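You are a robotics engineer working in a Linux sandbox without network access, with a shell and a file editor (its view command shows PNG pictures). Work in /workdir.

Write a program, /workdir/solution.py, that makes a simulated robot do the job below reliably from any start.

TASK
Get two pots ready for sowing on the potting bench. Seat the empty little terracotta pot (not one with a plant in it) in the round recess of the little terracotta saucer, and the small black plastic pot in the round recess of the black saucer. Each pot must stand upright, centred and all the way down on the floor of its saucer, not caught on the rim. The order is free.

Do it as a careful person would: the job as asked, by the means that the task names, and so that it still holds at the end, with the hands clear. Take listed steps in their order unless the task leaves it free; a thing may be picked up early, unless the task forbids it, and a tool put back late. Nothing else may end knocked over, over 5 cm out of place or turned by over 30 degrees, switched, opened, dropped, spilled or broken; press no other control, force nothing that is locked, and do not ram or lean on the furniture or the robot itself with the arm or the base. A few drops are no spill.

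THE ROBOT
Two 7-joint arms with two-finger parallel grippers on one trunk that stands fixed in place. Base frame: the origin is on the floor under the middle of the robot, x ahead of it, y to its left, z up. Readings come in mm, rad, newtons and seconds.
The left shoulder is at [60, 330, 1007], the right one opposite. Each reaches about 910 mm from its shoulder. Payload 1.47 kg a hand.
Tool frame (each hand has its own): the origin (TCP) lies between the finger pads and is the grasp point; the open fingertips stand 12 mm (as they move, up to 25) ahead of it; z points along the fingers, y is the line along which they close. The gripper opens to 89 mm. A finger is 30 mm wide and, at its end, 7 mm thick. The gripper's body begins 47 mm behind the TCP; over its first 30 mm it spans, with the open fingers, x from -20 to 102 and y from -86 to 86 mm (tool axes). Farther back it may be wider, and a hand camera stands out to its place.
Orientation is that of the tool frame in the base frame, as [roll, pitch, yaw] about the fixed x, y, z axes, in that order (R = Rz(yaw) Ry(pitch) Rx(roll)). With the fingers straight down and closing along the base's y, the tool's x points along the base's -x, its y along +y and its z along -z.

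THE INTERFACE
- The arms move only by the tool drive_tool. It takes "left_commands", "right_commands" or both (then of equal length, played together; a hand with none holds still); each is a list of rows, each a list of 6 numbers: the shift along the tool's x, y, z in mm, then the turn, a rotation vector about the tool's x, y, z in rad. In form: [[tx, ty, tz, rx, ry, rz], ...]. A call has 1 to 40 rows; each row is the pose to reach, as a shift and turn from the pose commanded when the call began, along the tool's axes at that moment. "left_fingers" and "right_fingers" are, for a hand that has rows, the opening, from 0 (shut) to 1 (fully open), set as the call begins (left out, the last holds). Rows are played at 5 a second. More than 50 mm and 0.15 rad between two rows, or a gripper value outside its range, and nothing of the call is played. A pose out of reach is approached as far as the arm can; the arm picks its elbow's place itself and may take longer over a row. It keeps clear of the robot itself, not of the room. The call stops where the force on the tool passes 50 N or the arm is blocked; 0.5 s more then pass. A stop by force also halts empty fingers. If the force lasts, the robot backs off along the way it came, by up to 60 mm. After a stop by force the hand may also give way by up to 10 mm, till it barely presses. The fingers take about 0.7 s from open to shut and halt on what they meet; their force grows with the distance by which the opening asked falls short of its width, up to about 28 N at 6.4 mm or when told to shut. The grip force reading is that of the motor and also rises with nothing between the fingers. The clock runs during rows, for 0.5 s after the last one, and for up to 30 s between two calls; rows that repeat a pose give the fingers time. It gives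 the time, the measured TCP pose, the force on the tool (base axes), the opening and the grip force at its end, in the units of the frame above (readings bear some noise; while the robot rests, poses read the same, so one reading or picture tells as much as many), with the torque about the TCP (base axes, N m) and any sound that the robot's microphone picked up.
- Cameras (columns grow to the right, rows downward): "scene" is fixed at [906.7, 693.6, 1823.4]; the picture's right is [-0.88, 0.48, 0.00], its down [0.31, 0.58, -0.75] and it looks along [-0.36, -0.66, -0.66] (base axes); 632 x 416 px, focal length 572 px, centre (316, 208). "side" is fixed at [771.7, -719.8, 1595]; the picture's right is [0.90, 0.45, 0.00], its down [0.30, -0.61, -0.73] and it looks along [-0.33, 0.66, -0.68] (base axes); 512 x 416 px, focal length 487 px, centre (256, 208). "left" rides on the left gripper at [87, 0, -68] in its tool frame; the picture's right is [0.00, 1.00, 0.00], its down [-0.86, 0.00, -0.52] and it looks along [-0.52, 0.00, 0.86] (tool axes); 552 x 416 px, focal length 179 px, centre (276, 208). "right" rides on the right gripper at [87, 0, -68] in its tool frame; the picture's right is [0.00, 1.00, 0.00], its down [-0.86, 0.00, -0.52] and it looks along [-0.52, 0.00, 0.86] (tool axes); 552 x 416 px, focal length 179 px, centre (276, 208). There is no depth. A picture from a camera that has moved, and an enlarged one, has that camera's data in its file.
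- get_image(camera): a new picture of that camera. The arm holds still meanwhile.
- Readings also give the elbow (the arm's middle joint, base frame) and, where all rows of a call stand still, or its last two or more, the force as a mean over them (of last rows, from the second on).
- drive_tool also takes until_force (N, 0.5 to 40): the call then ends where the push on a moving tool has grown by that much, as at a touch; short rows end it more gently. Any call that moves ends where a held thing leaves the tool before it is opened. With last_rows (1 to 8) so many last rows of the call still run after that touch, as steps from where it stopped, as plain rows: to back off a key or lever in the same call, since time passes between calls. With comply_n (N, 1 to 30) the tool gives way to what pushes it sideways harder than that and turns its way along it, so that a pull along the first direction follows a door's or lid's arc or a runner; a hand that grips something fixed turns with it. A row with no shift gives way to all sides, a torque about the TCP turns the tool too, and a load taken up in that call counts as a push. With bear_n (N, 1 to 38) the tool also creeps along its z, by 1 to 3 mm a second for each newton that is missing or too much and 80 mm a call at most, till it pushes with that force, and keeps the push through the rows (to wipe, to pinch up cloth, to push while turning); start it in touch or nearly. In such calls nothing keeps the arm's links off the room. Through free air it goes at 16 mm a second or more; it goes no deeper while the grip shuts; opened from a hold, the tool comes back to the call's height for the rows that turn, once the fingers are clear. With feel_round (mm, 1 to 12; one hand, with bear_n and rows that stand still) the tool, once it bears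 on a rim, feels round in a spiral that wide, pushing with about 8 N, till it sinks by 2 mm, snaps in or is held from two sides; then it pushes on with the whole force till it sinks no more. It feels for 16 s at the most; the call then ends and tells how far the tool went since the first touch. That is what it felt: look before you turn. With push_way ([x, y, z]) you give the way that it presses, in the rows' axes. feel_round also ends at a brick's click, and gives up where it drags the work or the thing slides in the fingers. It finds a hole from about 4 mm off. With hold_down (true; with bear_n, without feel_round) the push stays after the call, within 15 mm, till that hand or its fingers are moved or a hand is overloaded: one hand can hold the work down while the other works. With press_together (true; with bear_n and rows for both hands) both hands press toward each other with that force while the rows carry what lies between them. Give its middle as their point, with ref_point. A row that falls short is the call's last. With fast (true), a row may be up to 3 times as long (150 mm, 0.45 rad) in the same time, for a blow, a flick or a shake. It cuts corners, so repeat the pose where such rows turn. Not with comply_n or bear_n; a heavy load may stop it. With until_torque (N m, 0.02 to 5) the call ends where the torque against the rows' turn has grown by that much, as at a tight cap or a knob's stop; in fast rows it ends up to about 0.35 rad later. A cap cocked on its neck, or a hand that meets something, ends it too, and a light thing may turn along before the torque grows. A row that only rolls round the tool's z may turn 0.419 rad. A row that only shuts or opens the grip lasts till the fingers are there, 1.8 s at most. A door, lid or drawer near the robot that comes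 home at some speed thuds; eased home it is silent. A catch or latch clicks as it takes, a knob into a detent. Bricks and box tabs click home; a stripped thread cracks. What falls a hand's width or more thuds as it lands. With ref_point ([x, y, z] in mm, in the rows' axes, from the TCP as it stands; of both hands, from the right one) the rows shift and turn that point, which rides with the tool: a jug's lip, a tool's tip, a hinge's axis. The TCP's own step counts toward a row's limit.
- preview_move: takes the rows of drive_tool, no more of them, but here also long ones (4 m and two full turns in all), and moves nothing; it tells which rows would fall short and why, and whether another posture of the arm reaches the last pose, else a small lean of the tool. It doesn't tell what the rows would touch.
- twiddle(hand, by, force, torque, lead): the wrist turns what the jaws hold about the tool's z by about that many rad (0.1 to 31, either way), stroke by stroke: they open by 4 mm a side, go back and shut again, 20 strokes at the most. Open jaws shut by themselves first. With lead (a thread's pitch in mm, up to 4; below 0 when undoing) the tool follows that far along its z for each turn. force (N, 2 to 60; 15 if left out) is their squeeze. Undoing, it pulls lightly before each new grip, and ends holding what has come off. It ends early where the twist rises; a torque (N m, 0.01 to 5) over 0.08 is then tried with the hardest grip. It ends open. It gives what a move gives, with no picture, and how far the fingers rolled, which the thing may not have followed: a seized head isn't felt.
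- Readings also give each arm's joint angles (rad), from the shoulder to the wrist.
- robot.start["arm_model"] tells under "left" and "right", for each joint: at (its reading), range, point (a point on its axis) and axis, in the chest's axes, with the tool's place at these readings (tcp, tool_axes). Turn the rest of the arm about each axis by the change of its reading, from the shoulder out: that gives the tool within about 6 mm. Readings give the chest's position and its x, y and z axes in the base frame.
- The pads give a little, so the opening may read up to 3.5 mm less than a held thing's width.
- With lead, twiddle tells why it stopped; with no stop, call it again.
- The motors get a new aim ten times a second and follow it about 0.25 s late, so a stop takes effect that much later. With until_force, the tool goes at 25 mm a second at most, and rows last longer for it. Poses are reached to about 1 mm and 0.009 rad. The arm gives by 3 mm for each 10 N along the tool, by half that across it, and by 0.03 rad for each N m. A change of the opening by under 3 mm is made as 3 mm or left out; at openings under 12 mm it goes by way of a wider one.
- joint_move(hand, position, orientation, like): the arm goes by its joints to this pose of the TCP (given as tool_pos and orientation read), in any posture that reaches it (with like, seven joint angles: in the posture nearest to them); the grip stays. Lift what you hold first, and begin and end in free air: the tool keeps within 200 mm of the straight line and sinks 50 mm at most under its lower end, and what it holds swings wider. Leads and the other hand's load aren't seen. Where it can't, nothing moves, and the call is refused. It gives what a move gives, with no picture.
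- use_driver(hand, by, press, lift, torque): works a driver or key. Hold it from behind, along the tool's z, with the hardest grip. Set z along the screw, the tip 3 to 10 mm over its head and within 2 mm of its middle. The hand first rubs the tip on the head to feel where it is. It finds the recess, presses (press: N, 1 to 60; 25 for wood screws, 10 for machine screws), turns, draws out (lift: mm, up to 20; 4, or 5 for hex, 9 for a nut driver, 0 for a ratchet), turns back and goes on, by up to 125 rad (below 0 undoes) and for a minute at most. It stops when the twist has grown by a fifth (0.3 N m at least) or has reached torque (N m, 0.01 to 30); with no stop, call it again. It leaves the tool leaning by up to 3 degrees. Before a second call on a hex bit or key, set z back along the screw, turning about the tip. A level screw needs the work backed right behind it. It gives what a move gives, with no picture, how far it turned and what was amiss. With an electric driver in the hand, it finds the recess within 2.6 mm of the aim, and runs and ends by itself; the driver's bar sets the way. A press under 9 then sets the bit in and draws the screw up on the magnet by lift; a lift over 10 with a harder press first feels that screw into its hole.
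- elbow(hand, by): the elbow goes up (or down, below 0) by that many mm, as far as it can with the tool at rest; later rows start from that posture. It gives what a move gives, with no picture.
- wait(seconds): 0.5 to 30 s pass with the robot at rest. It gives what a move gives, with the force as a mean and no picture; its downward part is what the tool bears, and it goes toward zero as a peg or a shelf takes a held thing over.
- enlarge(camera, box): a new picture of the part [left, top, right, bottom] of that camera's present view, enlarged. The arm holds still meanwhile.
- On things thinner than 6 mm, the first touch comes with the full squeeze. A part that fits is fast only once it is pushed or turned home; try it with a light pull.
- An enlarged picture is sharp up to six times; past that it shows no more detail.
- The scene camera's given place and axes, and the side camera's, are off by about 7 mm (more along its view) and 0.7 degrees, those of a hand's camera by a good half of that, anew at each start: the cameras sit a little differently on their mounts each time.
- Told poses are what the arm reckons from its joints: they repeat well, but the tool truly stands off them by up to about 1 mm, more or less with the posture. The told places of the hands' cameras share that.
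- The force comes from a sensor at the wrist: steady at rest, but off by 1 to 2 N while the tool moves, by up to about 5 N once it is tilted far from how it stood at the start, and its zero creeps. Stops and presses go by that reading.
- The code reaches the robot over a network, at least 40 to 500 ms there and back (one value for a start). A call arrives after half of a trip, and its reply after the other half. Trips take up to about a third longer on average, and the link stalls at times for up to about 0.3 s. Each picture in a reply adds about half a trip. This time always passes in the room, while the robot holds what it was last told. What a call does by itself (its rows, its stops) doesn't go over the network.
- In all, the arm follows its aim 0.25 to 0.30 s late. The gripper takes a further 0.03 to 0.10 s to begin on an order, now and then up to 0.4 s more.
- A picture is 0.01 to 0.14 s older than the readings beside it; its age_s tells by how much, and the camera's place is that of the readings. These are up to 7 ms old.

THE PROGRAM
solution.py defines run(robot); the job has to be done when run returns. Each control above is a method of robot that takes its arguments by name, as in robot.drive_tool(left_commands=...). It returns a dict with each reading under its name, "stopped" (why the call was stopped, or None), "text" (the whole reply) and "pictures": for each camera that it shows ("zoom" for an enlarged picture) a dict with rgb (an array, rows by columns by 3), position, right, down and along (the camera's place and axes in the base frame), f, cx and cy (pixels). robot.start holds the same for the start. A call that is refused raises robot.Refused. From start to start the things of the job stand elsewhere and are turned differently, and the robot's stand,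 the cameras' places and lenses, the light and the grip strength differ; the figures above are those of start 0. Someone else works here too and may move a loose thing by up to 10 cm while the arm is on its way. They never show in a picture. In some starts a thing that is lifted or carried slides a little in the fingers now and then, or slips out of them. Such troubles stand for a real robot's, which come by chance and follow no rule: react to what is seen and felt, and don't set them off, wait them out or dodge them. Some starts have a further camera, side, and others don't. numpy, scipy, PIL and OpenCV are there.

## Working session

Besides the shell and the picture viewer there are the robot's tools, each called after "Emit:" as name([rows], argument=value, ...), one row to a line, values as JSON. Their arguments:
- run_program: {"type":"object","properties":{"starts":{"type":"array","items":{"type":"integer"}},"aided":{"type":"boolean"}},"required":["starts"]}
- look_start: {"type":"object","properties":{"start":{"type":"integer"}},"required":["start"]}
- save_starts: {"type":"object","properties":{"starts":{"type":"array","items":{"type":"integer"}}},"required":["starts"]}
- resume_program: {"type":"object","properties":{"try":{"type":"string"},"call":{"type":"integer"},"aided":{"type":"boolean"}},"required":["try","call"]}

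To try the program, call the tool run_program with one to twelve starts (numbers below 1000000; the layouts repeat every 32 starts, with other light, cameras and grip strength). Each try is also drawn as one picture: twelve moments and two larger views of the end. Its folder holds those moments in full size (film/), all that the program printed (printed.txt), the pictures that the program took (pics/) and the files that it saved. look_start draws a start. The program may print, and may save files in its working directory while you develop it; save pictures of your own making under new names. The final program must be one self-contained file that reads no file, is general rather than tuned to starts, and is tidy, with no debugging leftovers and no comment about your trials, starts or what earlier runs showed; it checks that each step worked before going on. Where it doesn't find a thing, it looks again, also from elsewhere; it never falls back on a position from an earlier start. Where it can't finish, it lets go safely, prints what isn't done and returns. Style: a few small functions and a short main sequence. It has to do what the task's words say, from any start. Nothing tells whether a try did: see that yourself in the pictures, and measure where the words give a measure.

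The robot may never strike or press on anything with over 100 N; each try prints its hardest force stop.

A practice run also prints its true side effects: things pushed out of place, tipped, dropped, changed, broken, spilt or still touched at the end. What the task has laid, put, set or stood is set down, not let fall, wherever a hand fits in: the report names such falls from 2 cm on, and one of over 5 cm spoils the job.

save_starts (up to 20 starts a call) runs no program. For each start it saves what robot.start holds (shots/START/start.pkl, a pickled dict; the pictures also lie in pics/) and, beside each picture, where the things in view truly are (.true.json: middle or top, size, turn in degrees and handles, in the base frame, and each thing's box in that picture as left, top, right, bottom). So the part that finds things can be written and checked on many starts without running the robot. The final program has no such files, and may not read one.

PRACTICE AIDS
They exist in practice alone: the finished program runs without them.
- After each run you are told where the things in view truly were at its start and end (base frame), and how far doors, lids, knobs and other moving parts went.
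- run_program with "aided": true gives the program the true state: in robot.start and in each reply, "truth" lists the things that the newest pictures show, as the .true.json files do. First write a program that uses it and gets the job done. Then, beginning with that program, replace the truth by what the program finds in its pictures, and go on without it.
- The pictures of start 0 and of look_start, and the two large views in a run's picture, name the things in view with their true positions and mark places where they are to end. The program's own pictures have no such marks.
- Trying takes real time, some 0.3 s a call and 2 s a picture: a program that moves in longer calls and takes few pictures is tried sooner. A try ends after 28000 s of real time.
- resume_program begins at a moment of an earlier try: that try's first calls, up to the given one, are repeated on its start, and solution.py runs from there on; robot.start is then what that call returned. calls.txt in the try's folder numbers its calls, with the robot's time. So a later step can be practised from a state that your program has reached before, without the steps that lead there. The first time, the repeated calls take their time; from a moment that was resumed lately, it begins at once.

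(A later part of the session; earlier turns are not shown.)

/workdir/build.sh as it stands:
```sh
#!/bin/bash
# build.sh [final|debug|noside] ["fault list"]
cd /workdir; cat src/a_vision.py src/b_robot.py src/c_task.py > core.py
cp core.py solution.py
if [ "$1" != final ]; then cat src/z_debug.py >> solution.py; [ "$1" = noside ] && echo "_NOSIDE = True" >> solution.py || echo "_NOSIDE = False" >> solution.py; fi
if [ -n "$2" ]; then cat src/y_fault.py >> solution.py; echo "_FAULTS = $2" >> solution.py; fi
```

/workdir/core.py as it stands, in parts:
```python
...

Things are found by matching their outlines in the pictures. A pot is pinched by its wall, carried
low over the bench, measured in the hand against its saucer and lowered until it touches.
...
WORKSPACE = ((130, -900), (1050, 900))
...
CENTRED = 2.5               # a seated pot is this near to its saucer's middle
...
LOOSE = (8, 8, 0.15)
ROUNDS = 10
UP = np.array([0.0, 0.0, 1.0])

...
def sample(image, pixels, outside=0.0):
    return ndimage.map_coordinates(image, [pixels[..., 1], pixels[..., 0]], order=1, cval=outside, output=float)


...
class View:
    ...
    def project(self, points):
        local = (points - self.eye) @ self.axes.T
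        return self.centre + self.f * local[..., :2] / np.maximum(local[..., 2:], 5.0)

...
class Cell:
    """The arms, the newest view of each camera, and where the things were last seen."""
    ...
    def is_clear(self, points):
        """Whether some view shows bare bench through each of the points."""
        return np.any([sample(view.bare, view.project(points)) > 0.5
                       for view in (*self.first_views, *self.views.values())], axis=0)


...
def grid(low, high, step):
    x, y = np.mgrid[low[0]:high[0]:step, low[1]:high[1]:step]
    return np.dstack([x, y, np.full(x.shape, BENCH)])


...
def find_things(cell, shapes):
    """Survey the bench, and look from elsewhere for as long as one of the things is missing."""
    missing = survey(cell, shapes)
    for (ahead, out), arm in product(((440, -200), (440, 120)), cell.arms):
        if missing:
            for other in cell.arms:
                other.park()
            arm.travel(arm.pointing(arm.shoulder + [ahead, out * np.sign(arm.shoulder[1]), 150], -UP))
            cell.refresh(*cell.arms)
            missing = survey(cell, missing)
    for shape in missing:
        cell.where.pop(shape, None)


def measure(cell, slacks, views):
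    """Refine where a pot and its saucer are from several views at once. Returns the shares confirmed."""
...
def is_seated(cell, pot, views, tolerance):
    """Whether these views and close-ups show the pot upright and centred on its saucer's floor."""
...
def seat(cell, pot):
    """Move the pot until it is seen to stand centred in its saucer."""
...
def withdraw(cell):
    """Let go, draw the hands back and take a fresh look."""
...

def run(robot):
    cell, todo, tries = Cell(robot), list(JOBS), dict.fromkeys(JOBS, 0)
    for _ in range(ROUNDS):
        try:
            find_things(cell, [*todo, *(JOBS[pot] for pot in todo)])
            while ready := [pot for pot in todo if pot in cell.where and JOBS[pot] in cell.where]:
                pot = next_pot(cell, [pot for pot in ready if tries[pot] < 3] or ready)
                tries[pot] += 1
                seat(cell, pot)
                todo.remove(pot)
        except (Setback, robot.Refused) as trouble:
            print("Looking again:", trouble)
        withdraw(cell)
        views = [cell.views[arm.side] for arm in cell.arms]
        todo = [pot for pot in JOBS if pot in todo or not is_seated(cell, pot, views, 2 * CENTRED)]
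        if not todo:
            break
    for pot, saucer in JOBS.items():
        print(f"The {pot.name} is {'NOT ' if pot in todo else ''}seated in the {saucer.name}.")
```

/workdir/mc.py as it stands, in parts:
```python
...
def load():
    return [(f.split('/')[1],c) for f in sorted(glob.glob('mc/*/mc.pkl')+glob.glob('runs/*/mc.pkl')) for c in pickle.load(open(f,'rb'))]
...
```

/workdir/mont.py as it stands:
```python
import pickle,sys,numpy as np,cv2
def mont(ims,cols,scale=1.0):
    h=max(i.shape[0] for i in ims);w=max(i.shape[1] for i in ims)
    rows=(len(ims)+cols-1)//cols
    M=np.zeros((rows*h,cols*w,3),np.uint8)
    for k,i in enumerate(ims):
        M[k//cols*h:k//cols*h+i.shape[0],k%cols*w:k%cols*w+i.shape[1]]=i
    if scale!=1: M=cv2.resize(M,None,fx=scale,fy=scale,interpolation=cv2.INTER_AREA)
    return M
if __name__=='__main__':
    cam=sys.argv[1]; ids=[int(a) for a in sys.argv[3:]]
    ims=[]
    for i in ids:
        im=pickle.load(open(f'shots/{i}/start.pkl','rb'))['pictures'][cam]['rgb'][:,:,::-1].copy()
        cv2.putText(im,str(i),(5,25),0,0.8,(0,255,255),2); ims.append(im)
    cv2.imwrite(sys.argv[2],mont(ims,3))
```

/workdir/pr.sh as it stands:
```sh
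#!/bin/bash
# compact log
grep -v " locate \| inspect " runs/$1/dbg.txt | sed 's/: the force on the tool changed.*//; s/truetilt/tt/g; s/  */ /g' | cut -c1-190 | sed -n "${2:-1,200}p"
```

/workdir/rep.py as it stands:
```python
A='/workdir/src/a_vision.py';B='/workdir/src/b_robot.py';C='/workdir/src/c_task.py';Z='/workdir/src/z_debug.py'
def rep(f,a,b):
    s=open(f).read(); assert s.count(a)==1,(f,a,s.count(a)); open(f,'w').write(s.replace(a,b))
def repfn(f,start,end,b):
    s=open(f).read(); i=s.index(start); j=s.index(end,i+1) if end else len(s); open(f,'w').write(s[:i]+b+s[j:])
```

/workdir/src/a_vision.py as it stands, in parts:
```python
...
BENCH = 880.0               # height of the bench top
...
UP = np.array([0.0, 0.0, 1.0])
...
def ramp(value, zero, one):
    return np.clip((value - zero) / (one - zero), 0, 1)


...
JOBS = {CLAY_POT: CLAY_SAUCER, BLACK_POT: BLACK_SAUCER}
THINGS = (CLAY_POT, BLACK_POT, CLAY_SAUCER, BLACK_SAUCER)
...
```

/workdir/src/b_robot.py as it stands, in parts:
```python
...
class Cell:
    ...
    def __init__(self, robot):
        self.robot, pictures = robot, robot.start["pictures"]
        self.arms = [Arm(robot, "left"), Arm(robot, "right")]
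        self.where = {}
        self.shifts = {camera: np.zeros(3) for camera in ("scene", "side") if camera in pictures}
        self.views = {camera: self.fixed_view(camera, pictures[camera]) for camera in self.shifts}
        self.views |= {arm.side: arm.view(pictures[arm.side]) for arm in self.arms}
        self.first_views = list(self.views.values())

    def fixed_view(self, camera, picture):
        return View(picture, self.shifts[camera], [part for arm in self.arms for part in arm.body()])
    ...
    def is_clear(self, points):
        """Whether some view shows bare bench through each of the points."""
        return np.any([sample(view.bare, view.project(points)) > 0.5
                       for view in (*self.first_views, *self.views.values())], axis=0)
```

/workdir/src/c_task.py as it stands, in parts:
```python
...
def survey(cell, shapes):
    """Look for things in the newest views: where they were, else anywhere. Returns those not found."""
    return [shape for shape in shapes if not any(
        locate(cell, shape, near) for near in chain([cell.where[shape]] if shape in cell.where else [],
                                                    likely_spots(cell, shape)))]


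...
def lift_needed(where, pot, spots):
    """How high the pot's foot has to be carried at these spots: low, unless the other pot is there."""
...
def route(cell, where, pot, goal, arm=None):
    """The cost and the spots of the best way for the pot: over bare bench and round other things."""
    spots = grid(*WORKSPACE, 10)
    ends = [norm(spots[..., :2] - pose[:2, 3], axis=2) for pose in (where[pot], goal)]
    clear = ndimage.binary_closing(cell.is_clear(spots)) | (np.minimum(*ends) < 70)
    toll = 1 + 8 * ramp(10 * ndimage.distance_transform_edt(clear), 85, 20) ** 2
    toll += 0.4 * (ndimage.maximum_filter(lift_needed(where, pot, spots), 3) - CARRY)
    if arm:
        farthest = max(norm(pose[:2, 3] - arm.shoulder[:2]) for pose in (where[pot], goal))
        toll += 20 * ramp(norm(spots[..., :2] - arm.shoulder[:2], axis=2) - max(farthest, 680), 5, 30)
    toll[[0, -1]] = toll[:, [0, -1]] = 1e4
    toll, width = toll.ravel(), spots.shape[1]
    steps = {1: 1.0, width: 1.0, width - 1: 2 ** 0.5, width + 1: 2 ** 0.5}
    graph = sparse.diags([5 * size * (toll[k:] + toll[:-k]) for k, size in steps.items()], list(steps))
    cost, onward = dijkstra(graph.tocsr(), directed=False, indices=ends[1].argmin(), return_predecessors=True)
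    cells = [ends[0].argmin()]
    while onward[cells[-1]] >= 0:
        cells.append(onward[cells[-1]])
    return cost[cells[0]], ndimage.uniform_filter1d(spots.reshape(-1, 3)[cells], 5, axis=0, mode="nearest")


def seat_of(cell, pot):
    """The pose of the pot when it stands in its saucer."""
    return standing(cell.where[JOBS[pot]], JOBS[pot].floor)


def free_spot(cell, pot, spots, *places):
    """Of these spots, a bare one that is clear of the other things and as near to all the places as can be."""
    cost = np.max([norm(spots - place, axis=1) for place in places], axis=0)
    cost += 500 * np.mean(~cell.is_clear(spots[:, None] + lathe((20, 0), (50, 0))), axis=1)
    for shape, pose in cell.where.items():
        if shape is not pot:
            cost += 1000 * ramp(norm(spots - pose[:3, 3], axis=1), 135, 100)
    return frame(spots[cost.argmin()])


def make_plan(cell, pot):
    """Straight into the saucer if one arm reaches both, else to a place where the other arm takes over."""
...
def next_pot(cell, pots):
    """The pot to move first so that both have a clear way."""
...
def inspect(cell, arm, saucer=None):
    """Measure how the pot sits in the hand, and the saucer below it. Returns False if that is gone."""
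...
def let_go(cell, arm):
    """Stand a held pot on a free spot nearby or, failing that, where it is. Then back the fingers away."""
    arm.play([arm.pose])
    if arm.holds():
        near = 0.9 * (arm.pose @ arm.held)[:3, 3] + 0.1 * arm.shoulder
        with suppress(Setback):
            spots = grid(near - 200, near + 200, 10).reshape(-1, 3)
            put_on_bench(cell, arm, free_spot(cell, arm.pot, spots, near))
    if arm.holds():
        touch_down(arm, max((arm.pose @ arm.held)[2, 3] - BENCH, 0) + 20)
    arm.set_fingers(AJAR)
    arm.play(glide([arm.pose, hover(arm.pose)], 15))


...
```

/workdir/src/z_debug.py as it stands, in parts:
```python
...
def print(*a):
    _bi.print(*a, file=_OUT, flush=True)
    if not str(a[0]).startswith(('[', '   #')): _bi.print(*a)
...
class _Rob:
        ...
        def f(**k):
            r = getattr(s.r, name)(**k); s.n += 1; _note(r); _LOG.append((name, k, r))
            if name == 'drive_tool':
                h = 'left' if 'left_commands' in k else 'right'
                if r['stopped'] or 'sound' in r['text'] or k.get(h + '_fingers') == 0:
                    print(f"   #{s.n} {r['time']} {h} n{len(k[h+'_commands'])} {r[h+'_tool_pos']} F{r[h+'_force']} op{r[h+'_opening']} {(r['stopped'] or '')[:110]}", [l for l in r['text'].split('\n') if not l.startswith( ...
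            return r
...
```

```bash
cd /workdir && for s in 64 73 75 78; do echo == $s; ./pr.sh 012_start$s | sed -n 1,22p | cut -c1-210; done
```

```text
== 64
[0] make_plan clay pot right direct True cost 0.0 posture [506.3 -1.6] pitch 0
[5] make_plan clay pot right direct True cost -0.2 posture [557.7 -1.4] pitch 0
[9] is_seated clay pot False off [ 36.5 495.3 -6.2]
[11] measure clay pot [591.8 107.5 879.7] tilt 0.1 ERR [-0.4 0.4 0.2] tt 0 0.94
[13] measure clay pot [591.8 107.3 879.7] tilt 0.3 ERR [-0.4 0.3 0.2] tt 0 0.97
 #15 24.4 right n4 [547.3, 81.8, 973.3] F[0.1, -0.6, 0.3] op12.0 
 #16 26.6 right n7 [547.2, 82.0, 1010.2] F[-0.2, -0.6, -0.3] op0.0 stopped in row 7 (right hand): the held thing left the tool; the commanded pose is now the measured one 
Looking again: the right arm did not get there: stopped in row 7 (right hand): the held thing left the tool; the commanded pose is now the measured one
[25] make_plan clay pot right direct True cost 0.6 posture [568.6 1.5] pitch 0
[29] is_seated clay pot False off [ 53.7 500.9 -6.4]
[31] measure clay pot [610.6 111.5 879.6] tilt 0.4 ERR [ 1.7 -0.2 0.1] tt 0 0.99
[33] measure clay pot [610.3 111.6 879.2] tilt 0.4 ERR [ 1.5 -0.1 -0.3] tt 0 0.99
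 #35 61.5 right n4 [573.9, 76.9, 973.9] F[0.2, -0.8, 0.6] op12.0 
[39] measure clay pot [608.1 107.8 913.5] tilt 3.3 ERR [ 2.2 -0.2 -1.1] tt 3 1.00
FAULT saucer 90 clay pot
 # [ 556.8 -389.2 880. ] [ 496.8 -319.2 880. ]
FAULT ('drop', 60) clay pot
 #43 75.6 right n4 [459.8, -284.5, 1016.2] F[0.0, -0.5, -0.3] op0.0 
Looking again: injected drop 60 mm before the goal
[51] make_plan clay pot right direct True cost -0.5 posture [341.4 1.1] pitch 0
[55] is_seated clay pot False off [-58.1 118.4 -6.3]
[57] measure clay pot [ 494. -269. 879.6] tilt 0.4 ERR [ 1.2 -0.7 0.1] tt 0 0.96
== 73
[0] make_plan black pot right direct True cost 1.7 posture [600.9 -1.4] pitch 0
[5] is_seated black pot False off [189.2 -30.7 -4. ]
[7] measure black pot [717.9 -26.8 880.3] tilt 0.5 ERR [0.5 0.3 0.2] tt 0 0.95
[9] measure black pot [718.2 -26.9 879.9] tilt 0.4 ERR [ 0.8 0.1 -0.1] tt 0 0.94
 #11 19.3 right n4 [669.2, -38.5, 968.7] F[0.2, 0.1, 0.1] op10.4 
[15] measure black pot [717.9 -27.6 915.8] tilt 0.2 ERR [ 0.7 0.3 -0.2] tt 0 0.96
FAULT saucer 90 black pot
 # [528.9 4.2 879.8] [458.9 74.2 880. ]
FAULT ('drop', 150) black pot
 #19 31.4 right n4 [378.3, -96.5, 1011.7] F[0.1, 0.0, 0.0] op0.0 
Looking again: injected drop 149 mm before the goal
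[51] make_plan clay pot right direct True cost 3.3 posture [600.1 -1.5] pitch 0
[55] is_seated clay pot False off [-246.2 533.1 -6.3]
[57] measure clay pot [532.2 233.6 879.7] tilt 0.1 ERR [ 0.3 -0.4 0.2] tt 0 0.98
[59] measure clay pot [532.5 233.3 879.3] tilt 0.0 ERR [ 0.5 -0.7 -0.2] tt 0 1.00
 #61 108.5 right n4 [499.2, 195.5, 973.3] F[1.2, 0.2, 0.8] op12.1 
[65] measure clay pot [530.3 228.8 914. ] tilt 2.1 ERR [ 0.5 -0.9 -0.5] tt 2 1.00
[69] measure clay pot [ 777.4 -299. 913.9] tilt 0.4 ERR [ 0.7 -0.3 0.4] tt 0 1.00 | clay saucer [ 779.4 -301.8 879.9] tilt 0.0 ERR [ 0.4 -0.8 -0.1] tt 0 1.00
[73] measure clay pot [ 780. -302.4 894.9] tilt 0.1 ERR [ 0.9 -0.5 0.4] tt 0 1.00 | clay saucer [ 779.4 -301.6 879.9] tilt 0.0 ERR [ 0.4 -0.6 -0.1] tt 0 0.99
 #75 125.6 right n15 [729.0, -302.9, 979.3] F[0.5, 0.3, -0.9] op11.5 stopped in row 9 (right hand)
[80] measure clay pot [ 779.1 -301.1 886. ] tilt 0.1 ERR [ 0.2 -0.2 0.5] tt 0 1.00 | clay saucer [ 779.5 -301.4 880. ] tilt 0.0 ERR [ 0.5 -0.4 -0. ] tt 0 0.97
[80] is_seated clay pot True off [-0.3 0.2 0. ]
== 75
[0] make_plan clay pot right direct True cost 1.0 posture [571.6 -1.3] pitch 0
[6] is_seated clay pot False off [-69.7 499.2 -6.6]
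[8] measure clay pot [567.9 152.5 878.7] tilt 0.4 ERR [ 0.3 -0.7 -0.8] tt 0 0.97
[10] measure clay pot [568.1 152.3 878.6] tilt 0.4 ERR [ 0.3 -0.9 -0.9] tt 0 0.89
 #12 31.5 right n4 [524.3, 127.1, 972.8] F[1.4, 1.2, 0.8] op11.9 
[16] measure clay pot [563.7 150.8 914.3] tilt 2.1 ERR [ 0.5 -1.1 -1.2] tt 2 1.00
FAULT ('drop', 30) clay pot
 #20 48.7 right n4 [578.2, -329.5, 1017.9] F[-0.1, 0.5, 0.0] op10.9 
Looking again: injected drop 19 mm before the goal
FAULT ('drop', 60) clay pot
 #25 58.6 right n4 [520.7, -299.3, 1017.3] F[-0.5, 0.8, -0.3] op0.0 
[55] make_plan black pot right direct True cost 1.3 posture [530.7 1.5] pitch 0
[59] is_seated black pot False off [ 4.5 -134.9 -4.2]
[61] measure black pot [ 700.4 -187.1 879.1] tilt 0.1 ERR [ 0.3 -2.2 -0.9] tt 0 0.93
[63] measure black pot [ 700.5 -187. 879. ] tilt 0.1 ERR [ 0.6 -1.9 -1. ] tt 0 0.93
 #65 144.2 right n4 [655.1, -205.2, 968.0] F[-0.2, 0.3, 0.1] op10.6 
[69] measure black pot [ 701.1 -187.2 916.3] tilt 0.5 ERR [ 0.3 -1.6 -0.7] tt 0 0.93
[73] measure black pot [695.7 -54.2 917.2] tilt 0.5 ERR [ 0.4 -2.9 0.2] tt 1 0.98 | black saucer [694.3 -48.6 879.9] tilt 0.0 ERR [ 0.3 -1.6 -0.1] tt 0 1.00
[77] measure black pot [693.8 -49.6 893.3] tilt 0.3 ERR [ 0.1 -3.5 0.3] tt 1 0.94 | black saucer [694.5 -49.2 879.9] tilt 0.0 ERR [ 0.5 -2.2 -0.1] tt 0 1.00
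 #79 163.1 right n15 [648.4, -64.4, 971.9] F[-0.3, 0.5, 0.9] op10.6 stopped in row 8 (right hand)
[84] measure black pot [694.5 -47.6 883.9] tilt 0.1 ERR [ 0.5 -2.7 -0.1] tt 0 0.96 | black saucer [694.3 -49.1 880. ] tilt 0.0 ERR [ 0.3 -2.1 0. ] tt 0 1.00
[84] is_seated black pot True off [ 0.2 1.6 -0.1]
== 78
[0] make_plan clay pot right direct True cost 1.0 posture [567.1 -1.6] pitch 0
[5] make_plan clay pot right direct True cost -0.5 posture [500.9 -1.3] pitch 0
[9] is_seated clay pot False off [ -7.9 526.1 -6.2]
[11] measure clay pot [527.6 85.2 879.7] tilt 0.3 ERR [-0.4 0.4 0.2] tt 0 0.94
[13] measure clay pot [527.8 85.1 879.5] tilt 0.5 ERR [-0.3 0.5 0. ] tt 0 0.90
 #15 26.2 right n4 [483.5, 60.2, 974.0] F[0.1, 0.1, 0.6] op11.8 
[19] measure clay pot [523.9 84.3 913.8] tilt 2.0 ERR [-0.5 1. -0.7] tt 2 1.00
FAULT ('drop', 30) clay pot
 #23 43.1 right n4 [495.1, -396.8, 1019.2] F[0.0, 0.1, 0.0] op10.0 
Looking again: injected drop 21 mm before the goal
[28] measure clay pot [ 436.5 -347. 888.7] tilt 4.2 ERR [2.1 0.6 0. ] tt 4 0.89
 #30 53.4 right n15 [414.8, -298.6, 1004.4] F[-0.3, 0.7, 0.0] op10.0 stopped in row 4 (right hand)
[62] make_plan black pot right direct True cost 1.4 posture [576.4 -1.5] pitch 0
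[66] is_seated black pot False off [170.8 81.2 -3.8]
[68] measure black pot [ 715. -112.9 880.4] tilt 0.5 ERR [0.7 0.5 0.4] tt 0 0.96
[70] measure black pot [ 714.9 -112.6 880.2] tilt 0.6 ERR [0.6 0.8 0.2] tt 0 0.96
 #72 138.4 right n4 [665.8, -121.4, 968.9] F[0.2, 0.0, -0.1] op10.4 
[76] measure black pot [ 713.3 -113.3 908.5] tilt 1.2 ERR [0.2 0.2 0.4] tt 1 0.98
FAULT saucer 90 black pot
 # [ 544.2 -194.3 880.2] [ 474.2 -124.3 880. ]
[80] measure black pot [ 475.9 -125.5 910.8] tilt 0.5 ERR [ 1.5 0.6 -0.2] tt 0 0.94 | black saucer [ 474.2 -124.3 880. ] tilt 0.0 ERR [-69.8 69.7 0. ] tt 0 0.13
[87] measure black pot [ 546. -193.5 916.6] tilt 0.5 ERR [1.1 0.1 0.6] tt 0 0.94 | black saucer [ 545. -194. 880.] tilt 0.0 ERR [ 1. -0. 0.] tt 0 1.00
```

View /workdir/runs/012_start73/film.png

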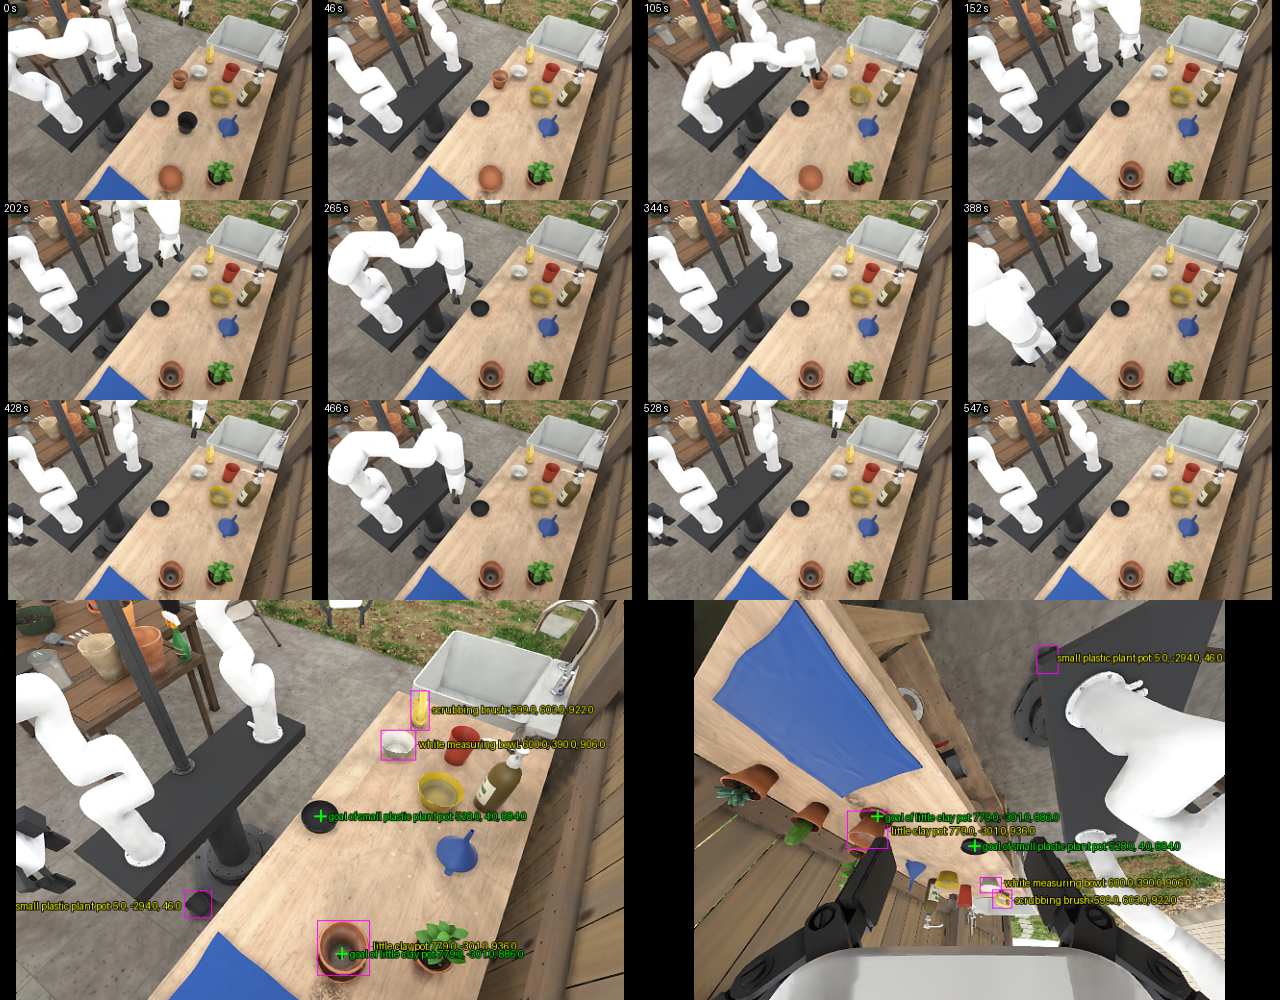

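```bash
cd /workdir && ls shots | head -40 | tr '\n' ' '; cat > t_bare.py <<'E'
from core import *
import pickle,sys
from mont import mont
class R: pass
def cell_of(name):
    r=R()
    r.start=pickle.load(open(f'runs/{name}/log.pkl','rb'))[0][2] if '_' in name else pickle.load(open(f'shots/{name}/start.pkl','rb'))
    return Cell(r),r.start
if __name__=='__main__':
  ims=[]
  for name in sys.argv[1:]:
    c,st=cell_of(name); g=grid(*WORKSPACE,5)
    for cam,v in c.views.items():
        px=v.project(g); rgb=np.dstack([sample(st['pictures'][cam]['rgb'][...,k],px) for k in range(3)]).astype(np.uint8)
        b=sample(v.bare,px)>.5; im=rgb[...,::-1].copy(); im[b,2]//=2; im[b,0]//=2
        im=np.ascontiguousarray(im[::-1,::-1]); cv2.putText(im,name[-3:]+cam,(3,14),0,.5,(255,0,255),1); ims.append(im)
    ims.append(np.dstack([c.is_clear(g)[::-1,::-1].astype(np.uint8)*255]*3))
  cv2.imwrite('v/a.png',mont(ims,5))
E
python t_bare.py 012_start73 012_start75 012_start78 012_start65 012_start64 012_start74
```

```text
0 1 10 11 12 13 14 15 16 17 18 19 2 20 21 3 4 5 6 7 8 9 
```

View /workdir/v/a.png

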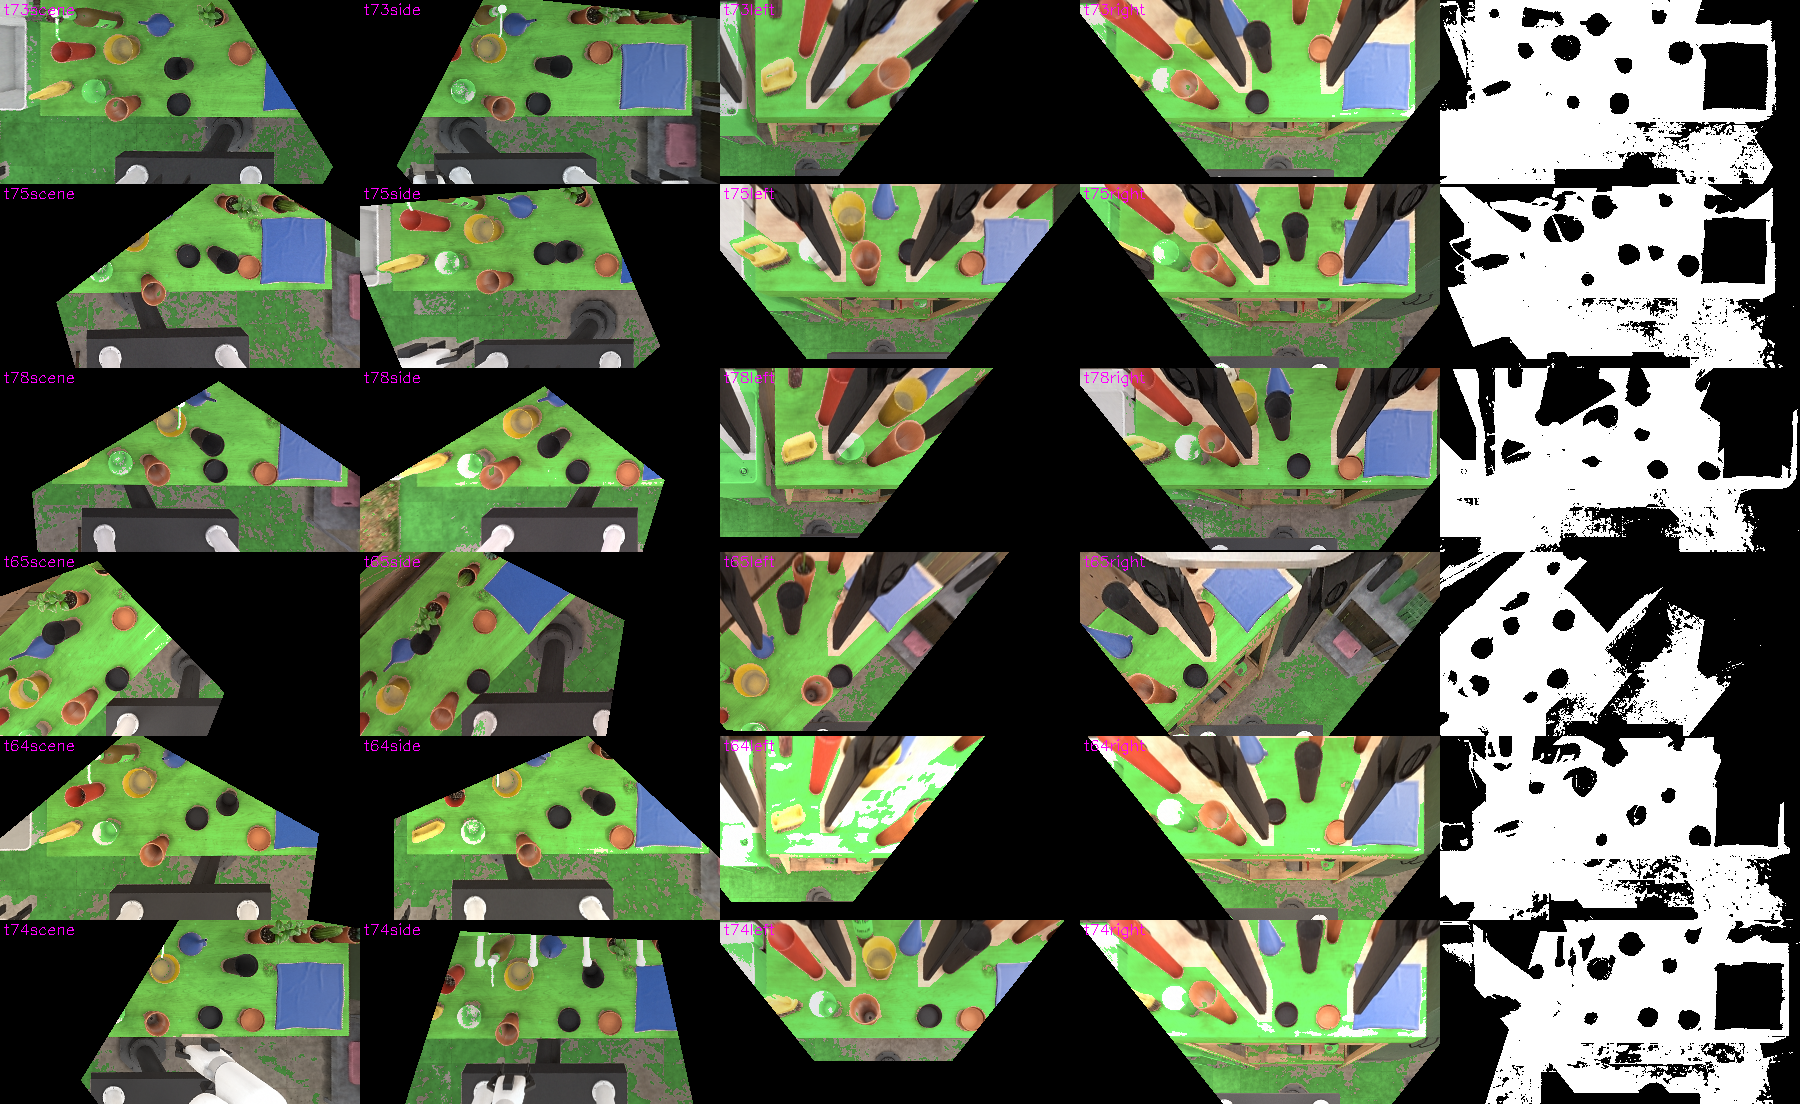

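```bash
cd /workdir && cat > t_edge.py <<'E'
from t_bare import *
import glob,time
from multiprocessing import Pool
def bench_edge(views, things):
    angle, offset, along = np.meshgrid(np.arange(-1.6, 1.6, 0.02), np.arange(150, 800, 6), np.arange(-700, 700, 25), indexing="ij")
    inward = np.stack([np.cos(angle), np.sin(angle), 0 * angle], axis=-1)
    line = offset[..., None] * inward + along[..., None] * np.cross(UP, inward) + BENCH * UP
    score = 0
    for view in views:
        inner, outer = view.project(line + 10 * inward), view.project(line - 10 * inward)
        light = view.colours[1]
        li=sample(light, inner)
        score += (sample(view.bare, inner) * ramp(li,0.7,0.9)* ramp(li - sample(light, outer, 9), 0.03, 0.2)).sum(axis=2)
    score *= (inward[:, :, 0] @ things.T).min(axis=2) > offset[:, :, 0] + 25
    k = np.unravel_index(score.argmax(), score.shape)
    s2=score.copy(); s2[max(k[0]-8,0):k[0]+8,max(k[1]-6,0):k[1]+6]=0
    return np.degrees(angle[k][0]), offset[k][0], score.max(), s2.max()
def job(name):
    c,st=cell_of(name); survey(c,THINGS); th=np.array([p[:3,3] for p in c.where.values()]); t=time.time()
    out=[bench_edge([v for k,v in c.views.items() if k in keep],th) for keep in (('scene',),('scene','left','right'),('scene','side','left','right'))]
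    return name,np.array(out).round(0).astype(int).tolist(),round(time.time()-t,1)
if __name__=='__main__':
    names=[str(i) for i in range(22)]+[f.split('/')[1] for f in sorted(glob.glob('runs/01[12]_*/log.pkl'))]
    with Pool(2) as P:
        for r in P.imap(job,names): print(*r)
E
python t_edge.py
```

```text
0 [[0, 456, 37, 14], [0, 456, 107, 43], [0, 456, 146, 45]] 1.4
1 [[44, 450, 38, 9], [45, 462, 103, 35], [45, 462, 142, 47]] 1.3
2 [[1, 462, 35, 16], [1, 462, 117, 36], [1, 462, 144, 44]] 1.2
3 [[0, 456, 46, 14], [0, 462, 110, 39], [0, 462, 152, 43]] 1.2
4 [[0, 468, 50, 11], [0, 462, 134, 41], [0, 462, 178, 51]] 1.2
5 [[0, 474, 33, 12], [0, 456, 74, 27], [0, 456, 117, 37]] 1.2
6 [[0, 468, 43, 14], [0, 462, 101, 40], [0, 462, 148, 41]] 1.2
7 [[-1, 474, 56, 16], [-1, 468, 66, 39], [-1, 468, 122, 42]] 1.2
8 [[0, 462, 34, 12], [0, 462, 109, 31], [0, 462, 151, 38]] 1.2
9 [[0, 456, 40, 13], [0, 456, 102, 33], [0, 456, 145, 42]] 1.2
10 [[0, 450, 37, 12], [0, 456, 124, 35], [0, 456, 164, 46]] 1.3
11 [[1, 516, 51, 12], [1, 510, 100, 34], [0, 516, 142, 50]] 1.2
12 [[0, 450, 53, 16], [0, 456, 126, 32], [0, 456, 158, 43]] 1.2
13 [[46, 462, 42, 12], [45, 462, 114, 28], [45, 462, 133, 29]] 1.2
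14 [[0, 444, 42, 13], [0, 456, 121, 38], [0, 456, 166, 52]] 1.3
15 [[-1, 474, 40, 14], [0, 450, 80, 34], [0, 462, 95, 39]] 1.3
16 [[0, 450, 31, 10], [0, 456, 112, 25], [0, 456, 151, 31]] 1.3
17 [[0, 480, 38, 11], [0, 468, 106, 33], [0, 468, 140, 41]] 1.3
18 [[0, 462, 50, 15], [0, 462, 130, 45], [0, 462, 176, 50]] 1.4
19 [[0, 462, 54, 19], [0, 462, 90, 36], [0, 462, 143, 46]] 1.5
20 [[0, 468, 51, 15], [0, 462, 118, 34], [0, 462, 171, 43]] 1.3
21 [[0, 462, 44, 12], [0, 462, 130, 40], [0, 462, 172, 45]] 1.3
011_start100 [[-1, 468, 55, 14], [0, 468, 108, 35], [0, 462, 136, 38]] 1.2
011_start1001 [[0, 450, 46, 18], [0, 450, 122, 39], [0, 450, 153, 47]] 1.3
011_start104 [[0, 480, 50, 12], [0, 462, 88, 30], [0, 456, 135, 37]] 1.2
011_start200 [[0, 456, 43, 10], [0, 456, 123, 33], [0, 462, 149, 38]] 1.3
011_start2002 [[1, 426, 44, 11], [-1, 456, 76, 41], [0, 456, 105, 48]] 1.2
011_start301 [[45, 456, 47, 14], [45, 462, 118, 34], [45, 462, 156, 47]] 1.2
011_start3013 [[-1, 456, 48, 12], [0, 456, 100, 34], [0, 456, 139, 39]] 1.3
011_start36 [[1, 504, 55, 16], [0, 468, 65, 56], [0, 468, 117, 57]] 1.3
011_start40 [[0, 480, 52, 14], [0, 468, 107, 37], [0, 468, 158, 48]] 1.3
011_start419 [[0, 450, 47, 14], [0, 450, 129, 35], [0, 456, 165, 44]] 1.2
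011_start5003 [[0, 540, 50, 13], [-1, 504, 56, 51], [-1, 504, 93, 51]] 1.5
011_start51 [[-1, 468, 53, 13], [0, 462, 123, 36], [0, 462, 170, 47]] 1.3
012_start64 [[0, 444, 46, 17], [1, 450, 84, 27], [0, 456, 130, 41]] 1.5
012_start65 [[46, 462, 39, 9], [45, 456, 102, 31], [45, 456, 133, 42]] 1.3
012_start66 [[0, 462, 36, 15], [0, 462, 125, 43], [0, 456, 160, 47]] 1.5
012_start67 [[0, 468, 34, 15], [0, 468, 92, 36], [0, 450, 125, 44]] 1.3
012_start69 [[0, 444, 39, 16], [0, 456, 120, 35], [0, 456, 160, 42]] 1.5
012_start70 [[0, 456, 44, 12], [0, 456, 91, 38], [0, 456, 124, 43]] 1.4
012_start71 [[0, 438, 56, 15], [0, 450, 93, 30], [0, 450, 134, 41]] 1.5
012_start73 [[0, 462, 44, 12], [0, 462, 99, 38], [0, 462, 145, 46]] 1.5
012_start74 [[0, 468, 39, 12], [0, 462, 92, 25], [0, 462, 136, 36]] 1.4
012_start75 [[1, 510, 45, 10], [0, 510, 130, 48], [0, 510, 172, 55]] 1.4
012_start78 [[-1, 462, 48, 13], [0, 462, 118, 36], [0, 462, 149, 43]] 1.5
012_start79 [[1, 450, 55, 14], [1, 450, 115, 36], [0, 450, 158, 47]] 1.4
```

```bash
cd /workdir && python - <<'E'
from rep import *
open(A,'a').write('''

def bench_edge(views):
    """The bench's near edge, as its inward normal and its distance from the robot's middle:
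    the straight line along which the views show bright, bare wood against something darker."""
    angle, offset, along = np.mgrid[-1.6:1.6:0.02, 150:800:6, -700:700:25]
    inward = np.stack([np.cos(angle), np.sin(angle), 0 * angle], axis=-1)
    line = offset[..., None] * inward + along[..., None] * np.cross(UP, inward) + BENCH * UP
    score = np.zeros(angle.shape)
    for view in views:
        inner, outer = view.project(line + 10 * inward), view.project(line - 10 * inward)
        top, beyond = sample(view.colours[1], inner), sample(view.colours[1], outer, np.inf)
        score += sample(view.bare, inner) * ramp(top, 0.7, 0.9) * ramp(top - beyond, 0.03, 0.2)
    best = np.unravel_index(score.sum(axis=2).argmax(), score.shape[:2])
    return inward[best][0], offset[best][0]
''')
rep(B,'''        self.first_views = list(self.views.values())
''','''        self.first_views = list(self.views.values())
        self.inward, self.edge = bench_edge(self.first_views)
''')
open(B,'a').write('''
    def inset(self, points):
        """How far inside the bench's edge the points lie."""
        return points @ self.inward - self.edge
''')
rep(B,'''"""Whether some view shows bare bench through each of the points."""''','''"""Whether some view shows only the bare bench or the floor through each of the points."""''')
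rep(C,'''    """The cost and the spots of the best way for the pot: over bare bench and round other things."""''','''    """The cost and the spots of the best way for the pot: over bare bench, off its edge and round other things."""''')
rep(C,'''    toll = 1 + 8 * ramp(10 * ndimage.distance_transform_edt(clear), 85, 20) ** 2
''','''    toll = 1 + 8 * ramp(10 * ndimage.distance_transform_edt(clear), 85, 20) ** 2
    toll += 40 * ramp(cell.inset(spots), 90, 10) ** 3
''')
rep(C,'''    cost = np.max([norm(spots - place, axis=1) for place in places], axis=0)
''','''    cost = np.max([norm(spots - place, axis=1) for place in places], axis=0) + 2000 * ramp(cell.inset(spots), 80, 20)
''')
rep(C,'''        near = 0.9 * (arm.pose @ arm.held)[:3, 3] + 0.1 * arm.shoulder
        with suppress(Setback):
            spots = grid(near - 200, near + 200, 10).reshape(-1, 3)
''','''        with suppress(Setback):
            inspect(cell, arm)
            near = 0.9 * cell.where[arm.pot][:3, 3] + 0.1 * arm.shoulder
            spots = grid(near - 200, near + 200, 10).reshape(-1, 3)
''')
E
./build.sh debug; cat > t_route.py <<'E'
from t_bare import *
import glob
from multiprocessing import Pool
def job(name):
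    c,st=cell_of(name); survey(c,THINGS); g=grid(*WORKSPACE,4); v=c.views['scene']; px=v.project(g)
    im=np.dstack([sample(st['pictures']['scene']['rgb'][...,k],px) for k in (2,1,0)]).astype(np.uint8); im[abs(c.inset(g))<4]=(0,0,255)
    im=np.ascontiguousarray(im); P=lambda p:(int((p[1]+900)/4),int((p[0]-130)/4)); out=[]
    first=next_pot(c,list(JOBS))
    for pot in sorted(JOBS,key=lambda p:p is not first):
        plan=make_plan(c,pot); cost,sp=route(c,c.where,pot,seat_of(c,pot),plan.arm)
        for p in sp: cv2.circle(im,P(p),1,(0,160,0) if pot is first else (255,0,0),-1)
        o=[p for p in JOBS if p is not pot][0]
        out.append(f"{pot.name} inset {c.inset(sp).min():.0f} (ends {c.inset(sp[[0,-1]]).min():.0f}) lift {lift_needed(c.where,pot,sp).max():.0f} {'' if plan.halfway is None else plan.halfway[:2,3]}")
        c.where[pot]=seat_of(c,pot)
    im=np.ascontiguousarray(im[::-1,::-1][:190,45:405]); cv2.putText(im,name,(3,14),0,.5,(255,0,255),1)
    return im,name,round(float(np.degrees(np.arctan2(*c.inward[1::-1])))),c.edge,out
if __name__=='__main__':
    with Pool(2) as P: R=P.map(job,[str(i) for i in range(22)])
    for r in R: print(*r[1:])
    cv2.imwrite('v/a.png',mont([r[0] for r in R],5))
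E
python t_route.py
```

```text
0 0 456.0 ['clay pot inset 78 (ends 78) lift 36 ', 'black pot inset 204 (ends 204) lift 36 ']
1 45 462.0 ['clay pot inset 86 (ends 86) lift 36 ', 'black pot inset 63 (ends 63) lift 36 ']
2 1 462.0 ['black pot inset 231 (ends 231) lift 36 ', 'clay pot inset 95 (ends 95) lift 36 ']
3 0 462.0 ['black pot inset 124 (ends 124) lift 36 ', 'clay pot inset 94 (ends 94) lift 36 ']
4 0 462.0 ['clay pot inset 128 (ends 128) lift 36 ', 'black pot inset 324 (ends 324) lift 36 ']
5 0 456.0 ['black pot inset 80 (ends 80) lift 36 ', 'clay pot inset 70 (ends 70) lift 36 ']
6 0 462.0 ['clay pot inset 138 (ends 144) lift 36 ', 'black pot inset 74 (ends 74) lift 36 ']
7 -1 468.0 ['clay pot inset 255 (ends 255) lift 36 ', 'black pot inset 201 (ends 201) lift 36 ']
8 0 462.0 ['clay pot inset 74 (ends 74) lift 36 ', 'black pot inset 378 (ends 378) lift 36 ']
9 0 456.0 ['black pot inset 80 (ends 80) lift 36 ', 'clay pot inset 80 (ends 80) lift 36 ']
10 0 456.0 ['clay pot inset 90 (ends 90) lift 36 ', 'black pot inset 110 (ends 110) lift 36 ']
11 0 516.0 ['black pot inset 174 (ends 174) lift 36 ', 'clay pot inset 34 (ends 58) lift 36 ']
12 0 456.0 ['clay pot inset 100 (ends 100) lift 36 ', 'black pot inset 90 (ends 90) lift 36 ']
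13 45 462.0 ['clay pot inset 215 (ends 215) lift 36 ', 'black pot inset 75 (ends 75) lift 36 ']
14 0 456.0 ['black pot inset 90 (ends 90) lift 36 ', 'clay pot inset 80 (ends 80) lift 36 ']
15 0 462.0 ['black pot inset 148 (ends 148) lift 36 ', 'clay pot inset 104 (ends 104) lift 36 ']
16 0 456.0 ['black pot inset 100 (ends 100) lift 36 ', 'clay pot inset 70 (ends 70) lift 36 ']
17 0 468.0 ['clay pot inset 108 (ends 108) lift 36 ', 'black pot inset 88 (ends 88) lift 36 ']
18 0 462.0 ['clay pot inset 84 (ends 84) lift 36 ', 'black pot inset 268 (ends 268) lift 36 ']
19 0 462.0 ['black pot inset 84 (ends 84) lift 36 ', 'clay pot inset 140 (ends 140) lift 36 ']
20 0 462.0 ['clay pot inset 78 (ends 138) lift 36 ', 'black pot inset 188 (ends 188) lift 36 ']
21 0 462.0 ['clay pot inset 68 (ends 82) lift 36 ', 'black pot inset 178 (ends 178) lift 36 ']
```

View /workdir/v/a.png

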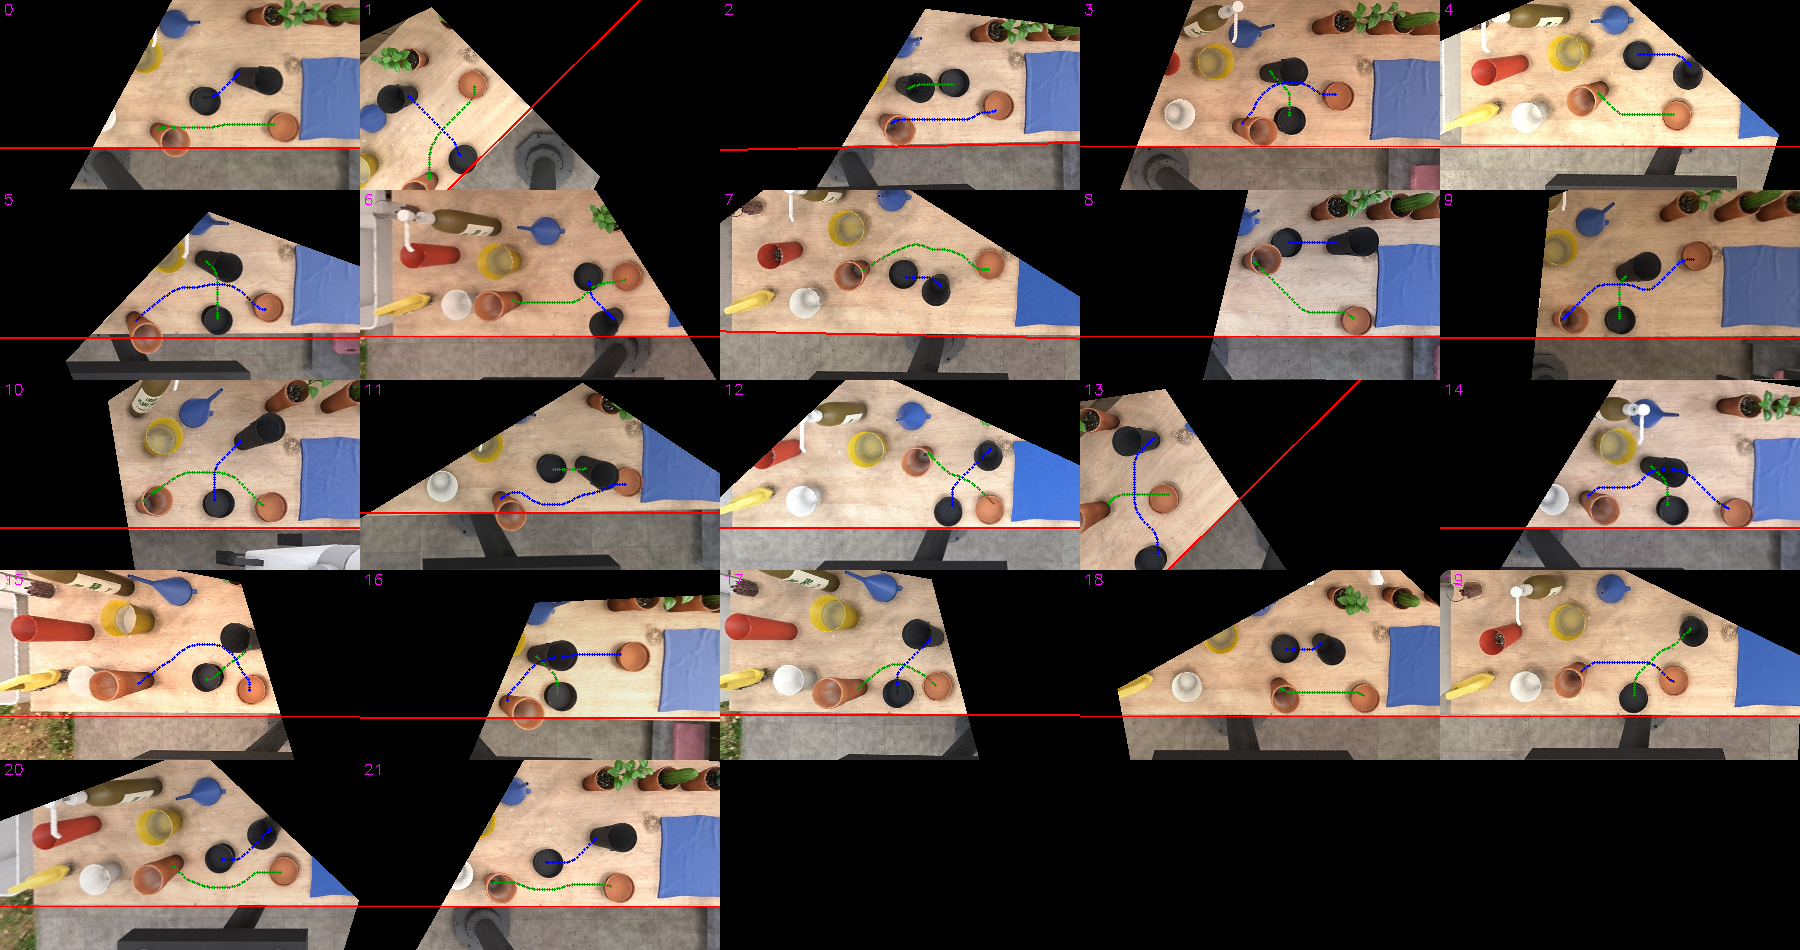

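```bash
cd /workdir && python - <<'E'
from rep import *
rep(C,'''    """Survey the bench, and look from elsewhere for as long as one of the things is missing."""''','''    """Survey the bench, and look from elsewhere while one of the things is missing. Returns whether all are found."""''')
rep(C,'''    for shape in missing:
        cell.where.pop(shape, None)
''','''    for shape in missing:
        print(f"The {shape.name} was not found.")
        cell.where.pop(shape, None)
    return not missing
''')
repfn(C,'def run(',None,'''def run(robot):
    cell, todo, tries, in_vain = Cell(robot), list(JOBS), dict.fromkeys(JOBS, 0), 0
    for _ in range(ROUNDS):
        try:
            in_vain += not find_things(cell, [*todo, *(JOBS[pot] for pot in todo)])
            while ready := [pot for pot in todo if pot in cell.where and JOBS[pot] in cell.where]:
                pot = next_pot(cell, [pot for pot in ready if tries[pot] < 3] or ready)
                tries[pot] += 1
                seat(cell, pot)
                todo.remove(pot)
        except (Setback, robot.Refused) as trouble:
            print("Looking again:", trouble)
        withdraw(cell)
        views = [cell.views[arm.side] for arm in cell.arms]
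        todo = [pot for pot in JOBS if pot in todo or not is_seated(cell, pot, views, 2 * CENTRED)]
        if not todo or in_vain == SEARCHES:
            break
    for pot, saucer in JOBS.items():
        print(f"The {pot.name} is {'NOT ' if pot in todo else ''}seated in the {saucer.name}.")
''')
rep(A,'''ROUNDS = 10
''','''ROUNDS = 10                 # how often the job is taken up again,
SEARCHES = 3                # and how often a missing thing is searched for
''')
E
./build.sh debug "[('drop',150),('drop',60),('drop',45),('drop',30),('drop',30),('short',40),('short',100),('saucer',90)]"; python -c "import solution" ; awk 'length>120{print FILENAME": "FNR}' core.py
```

```text
(no output)
```

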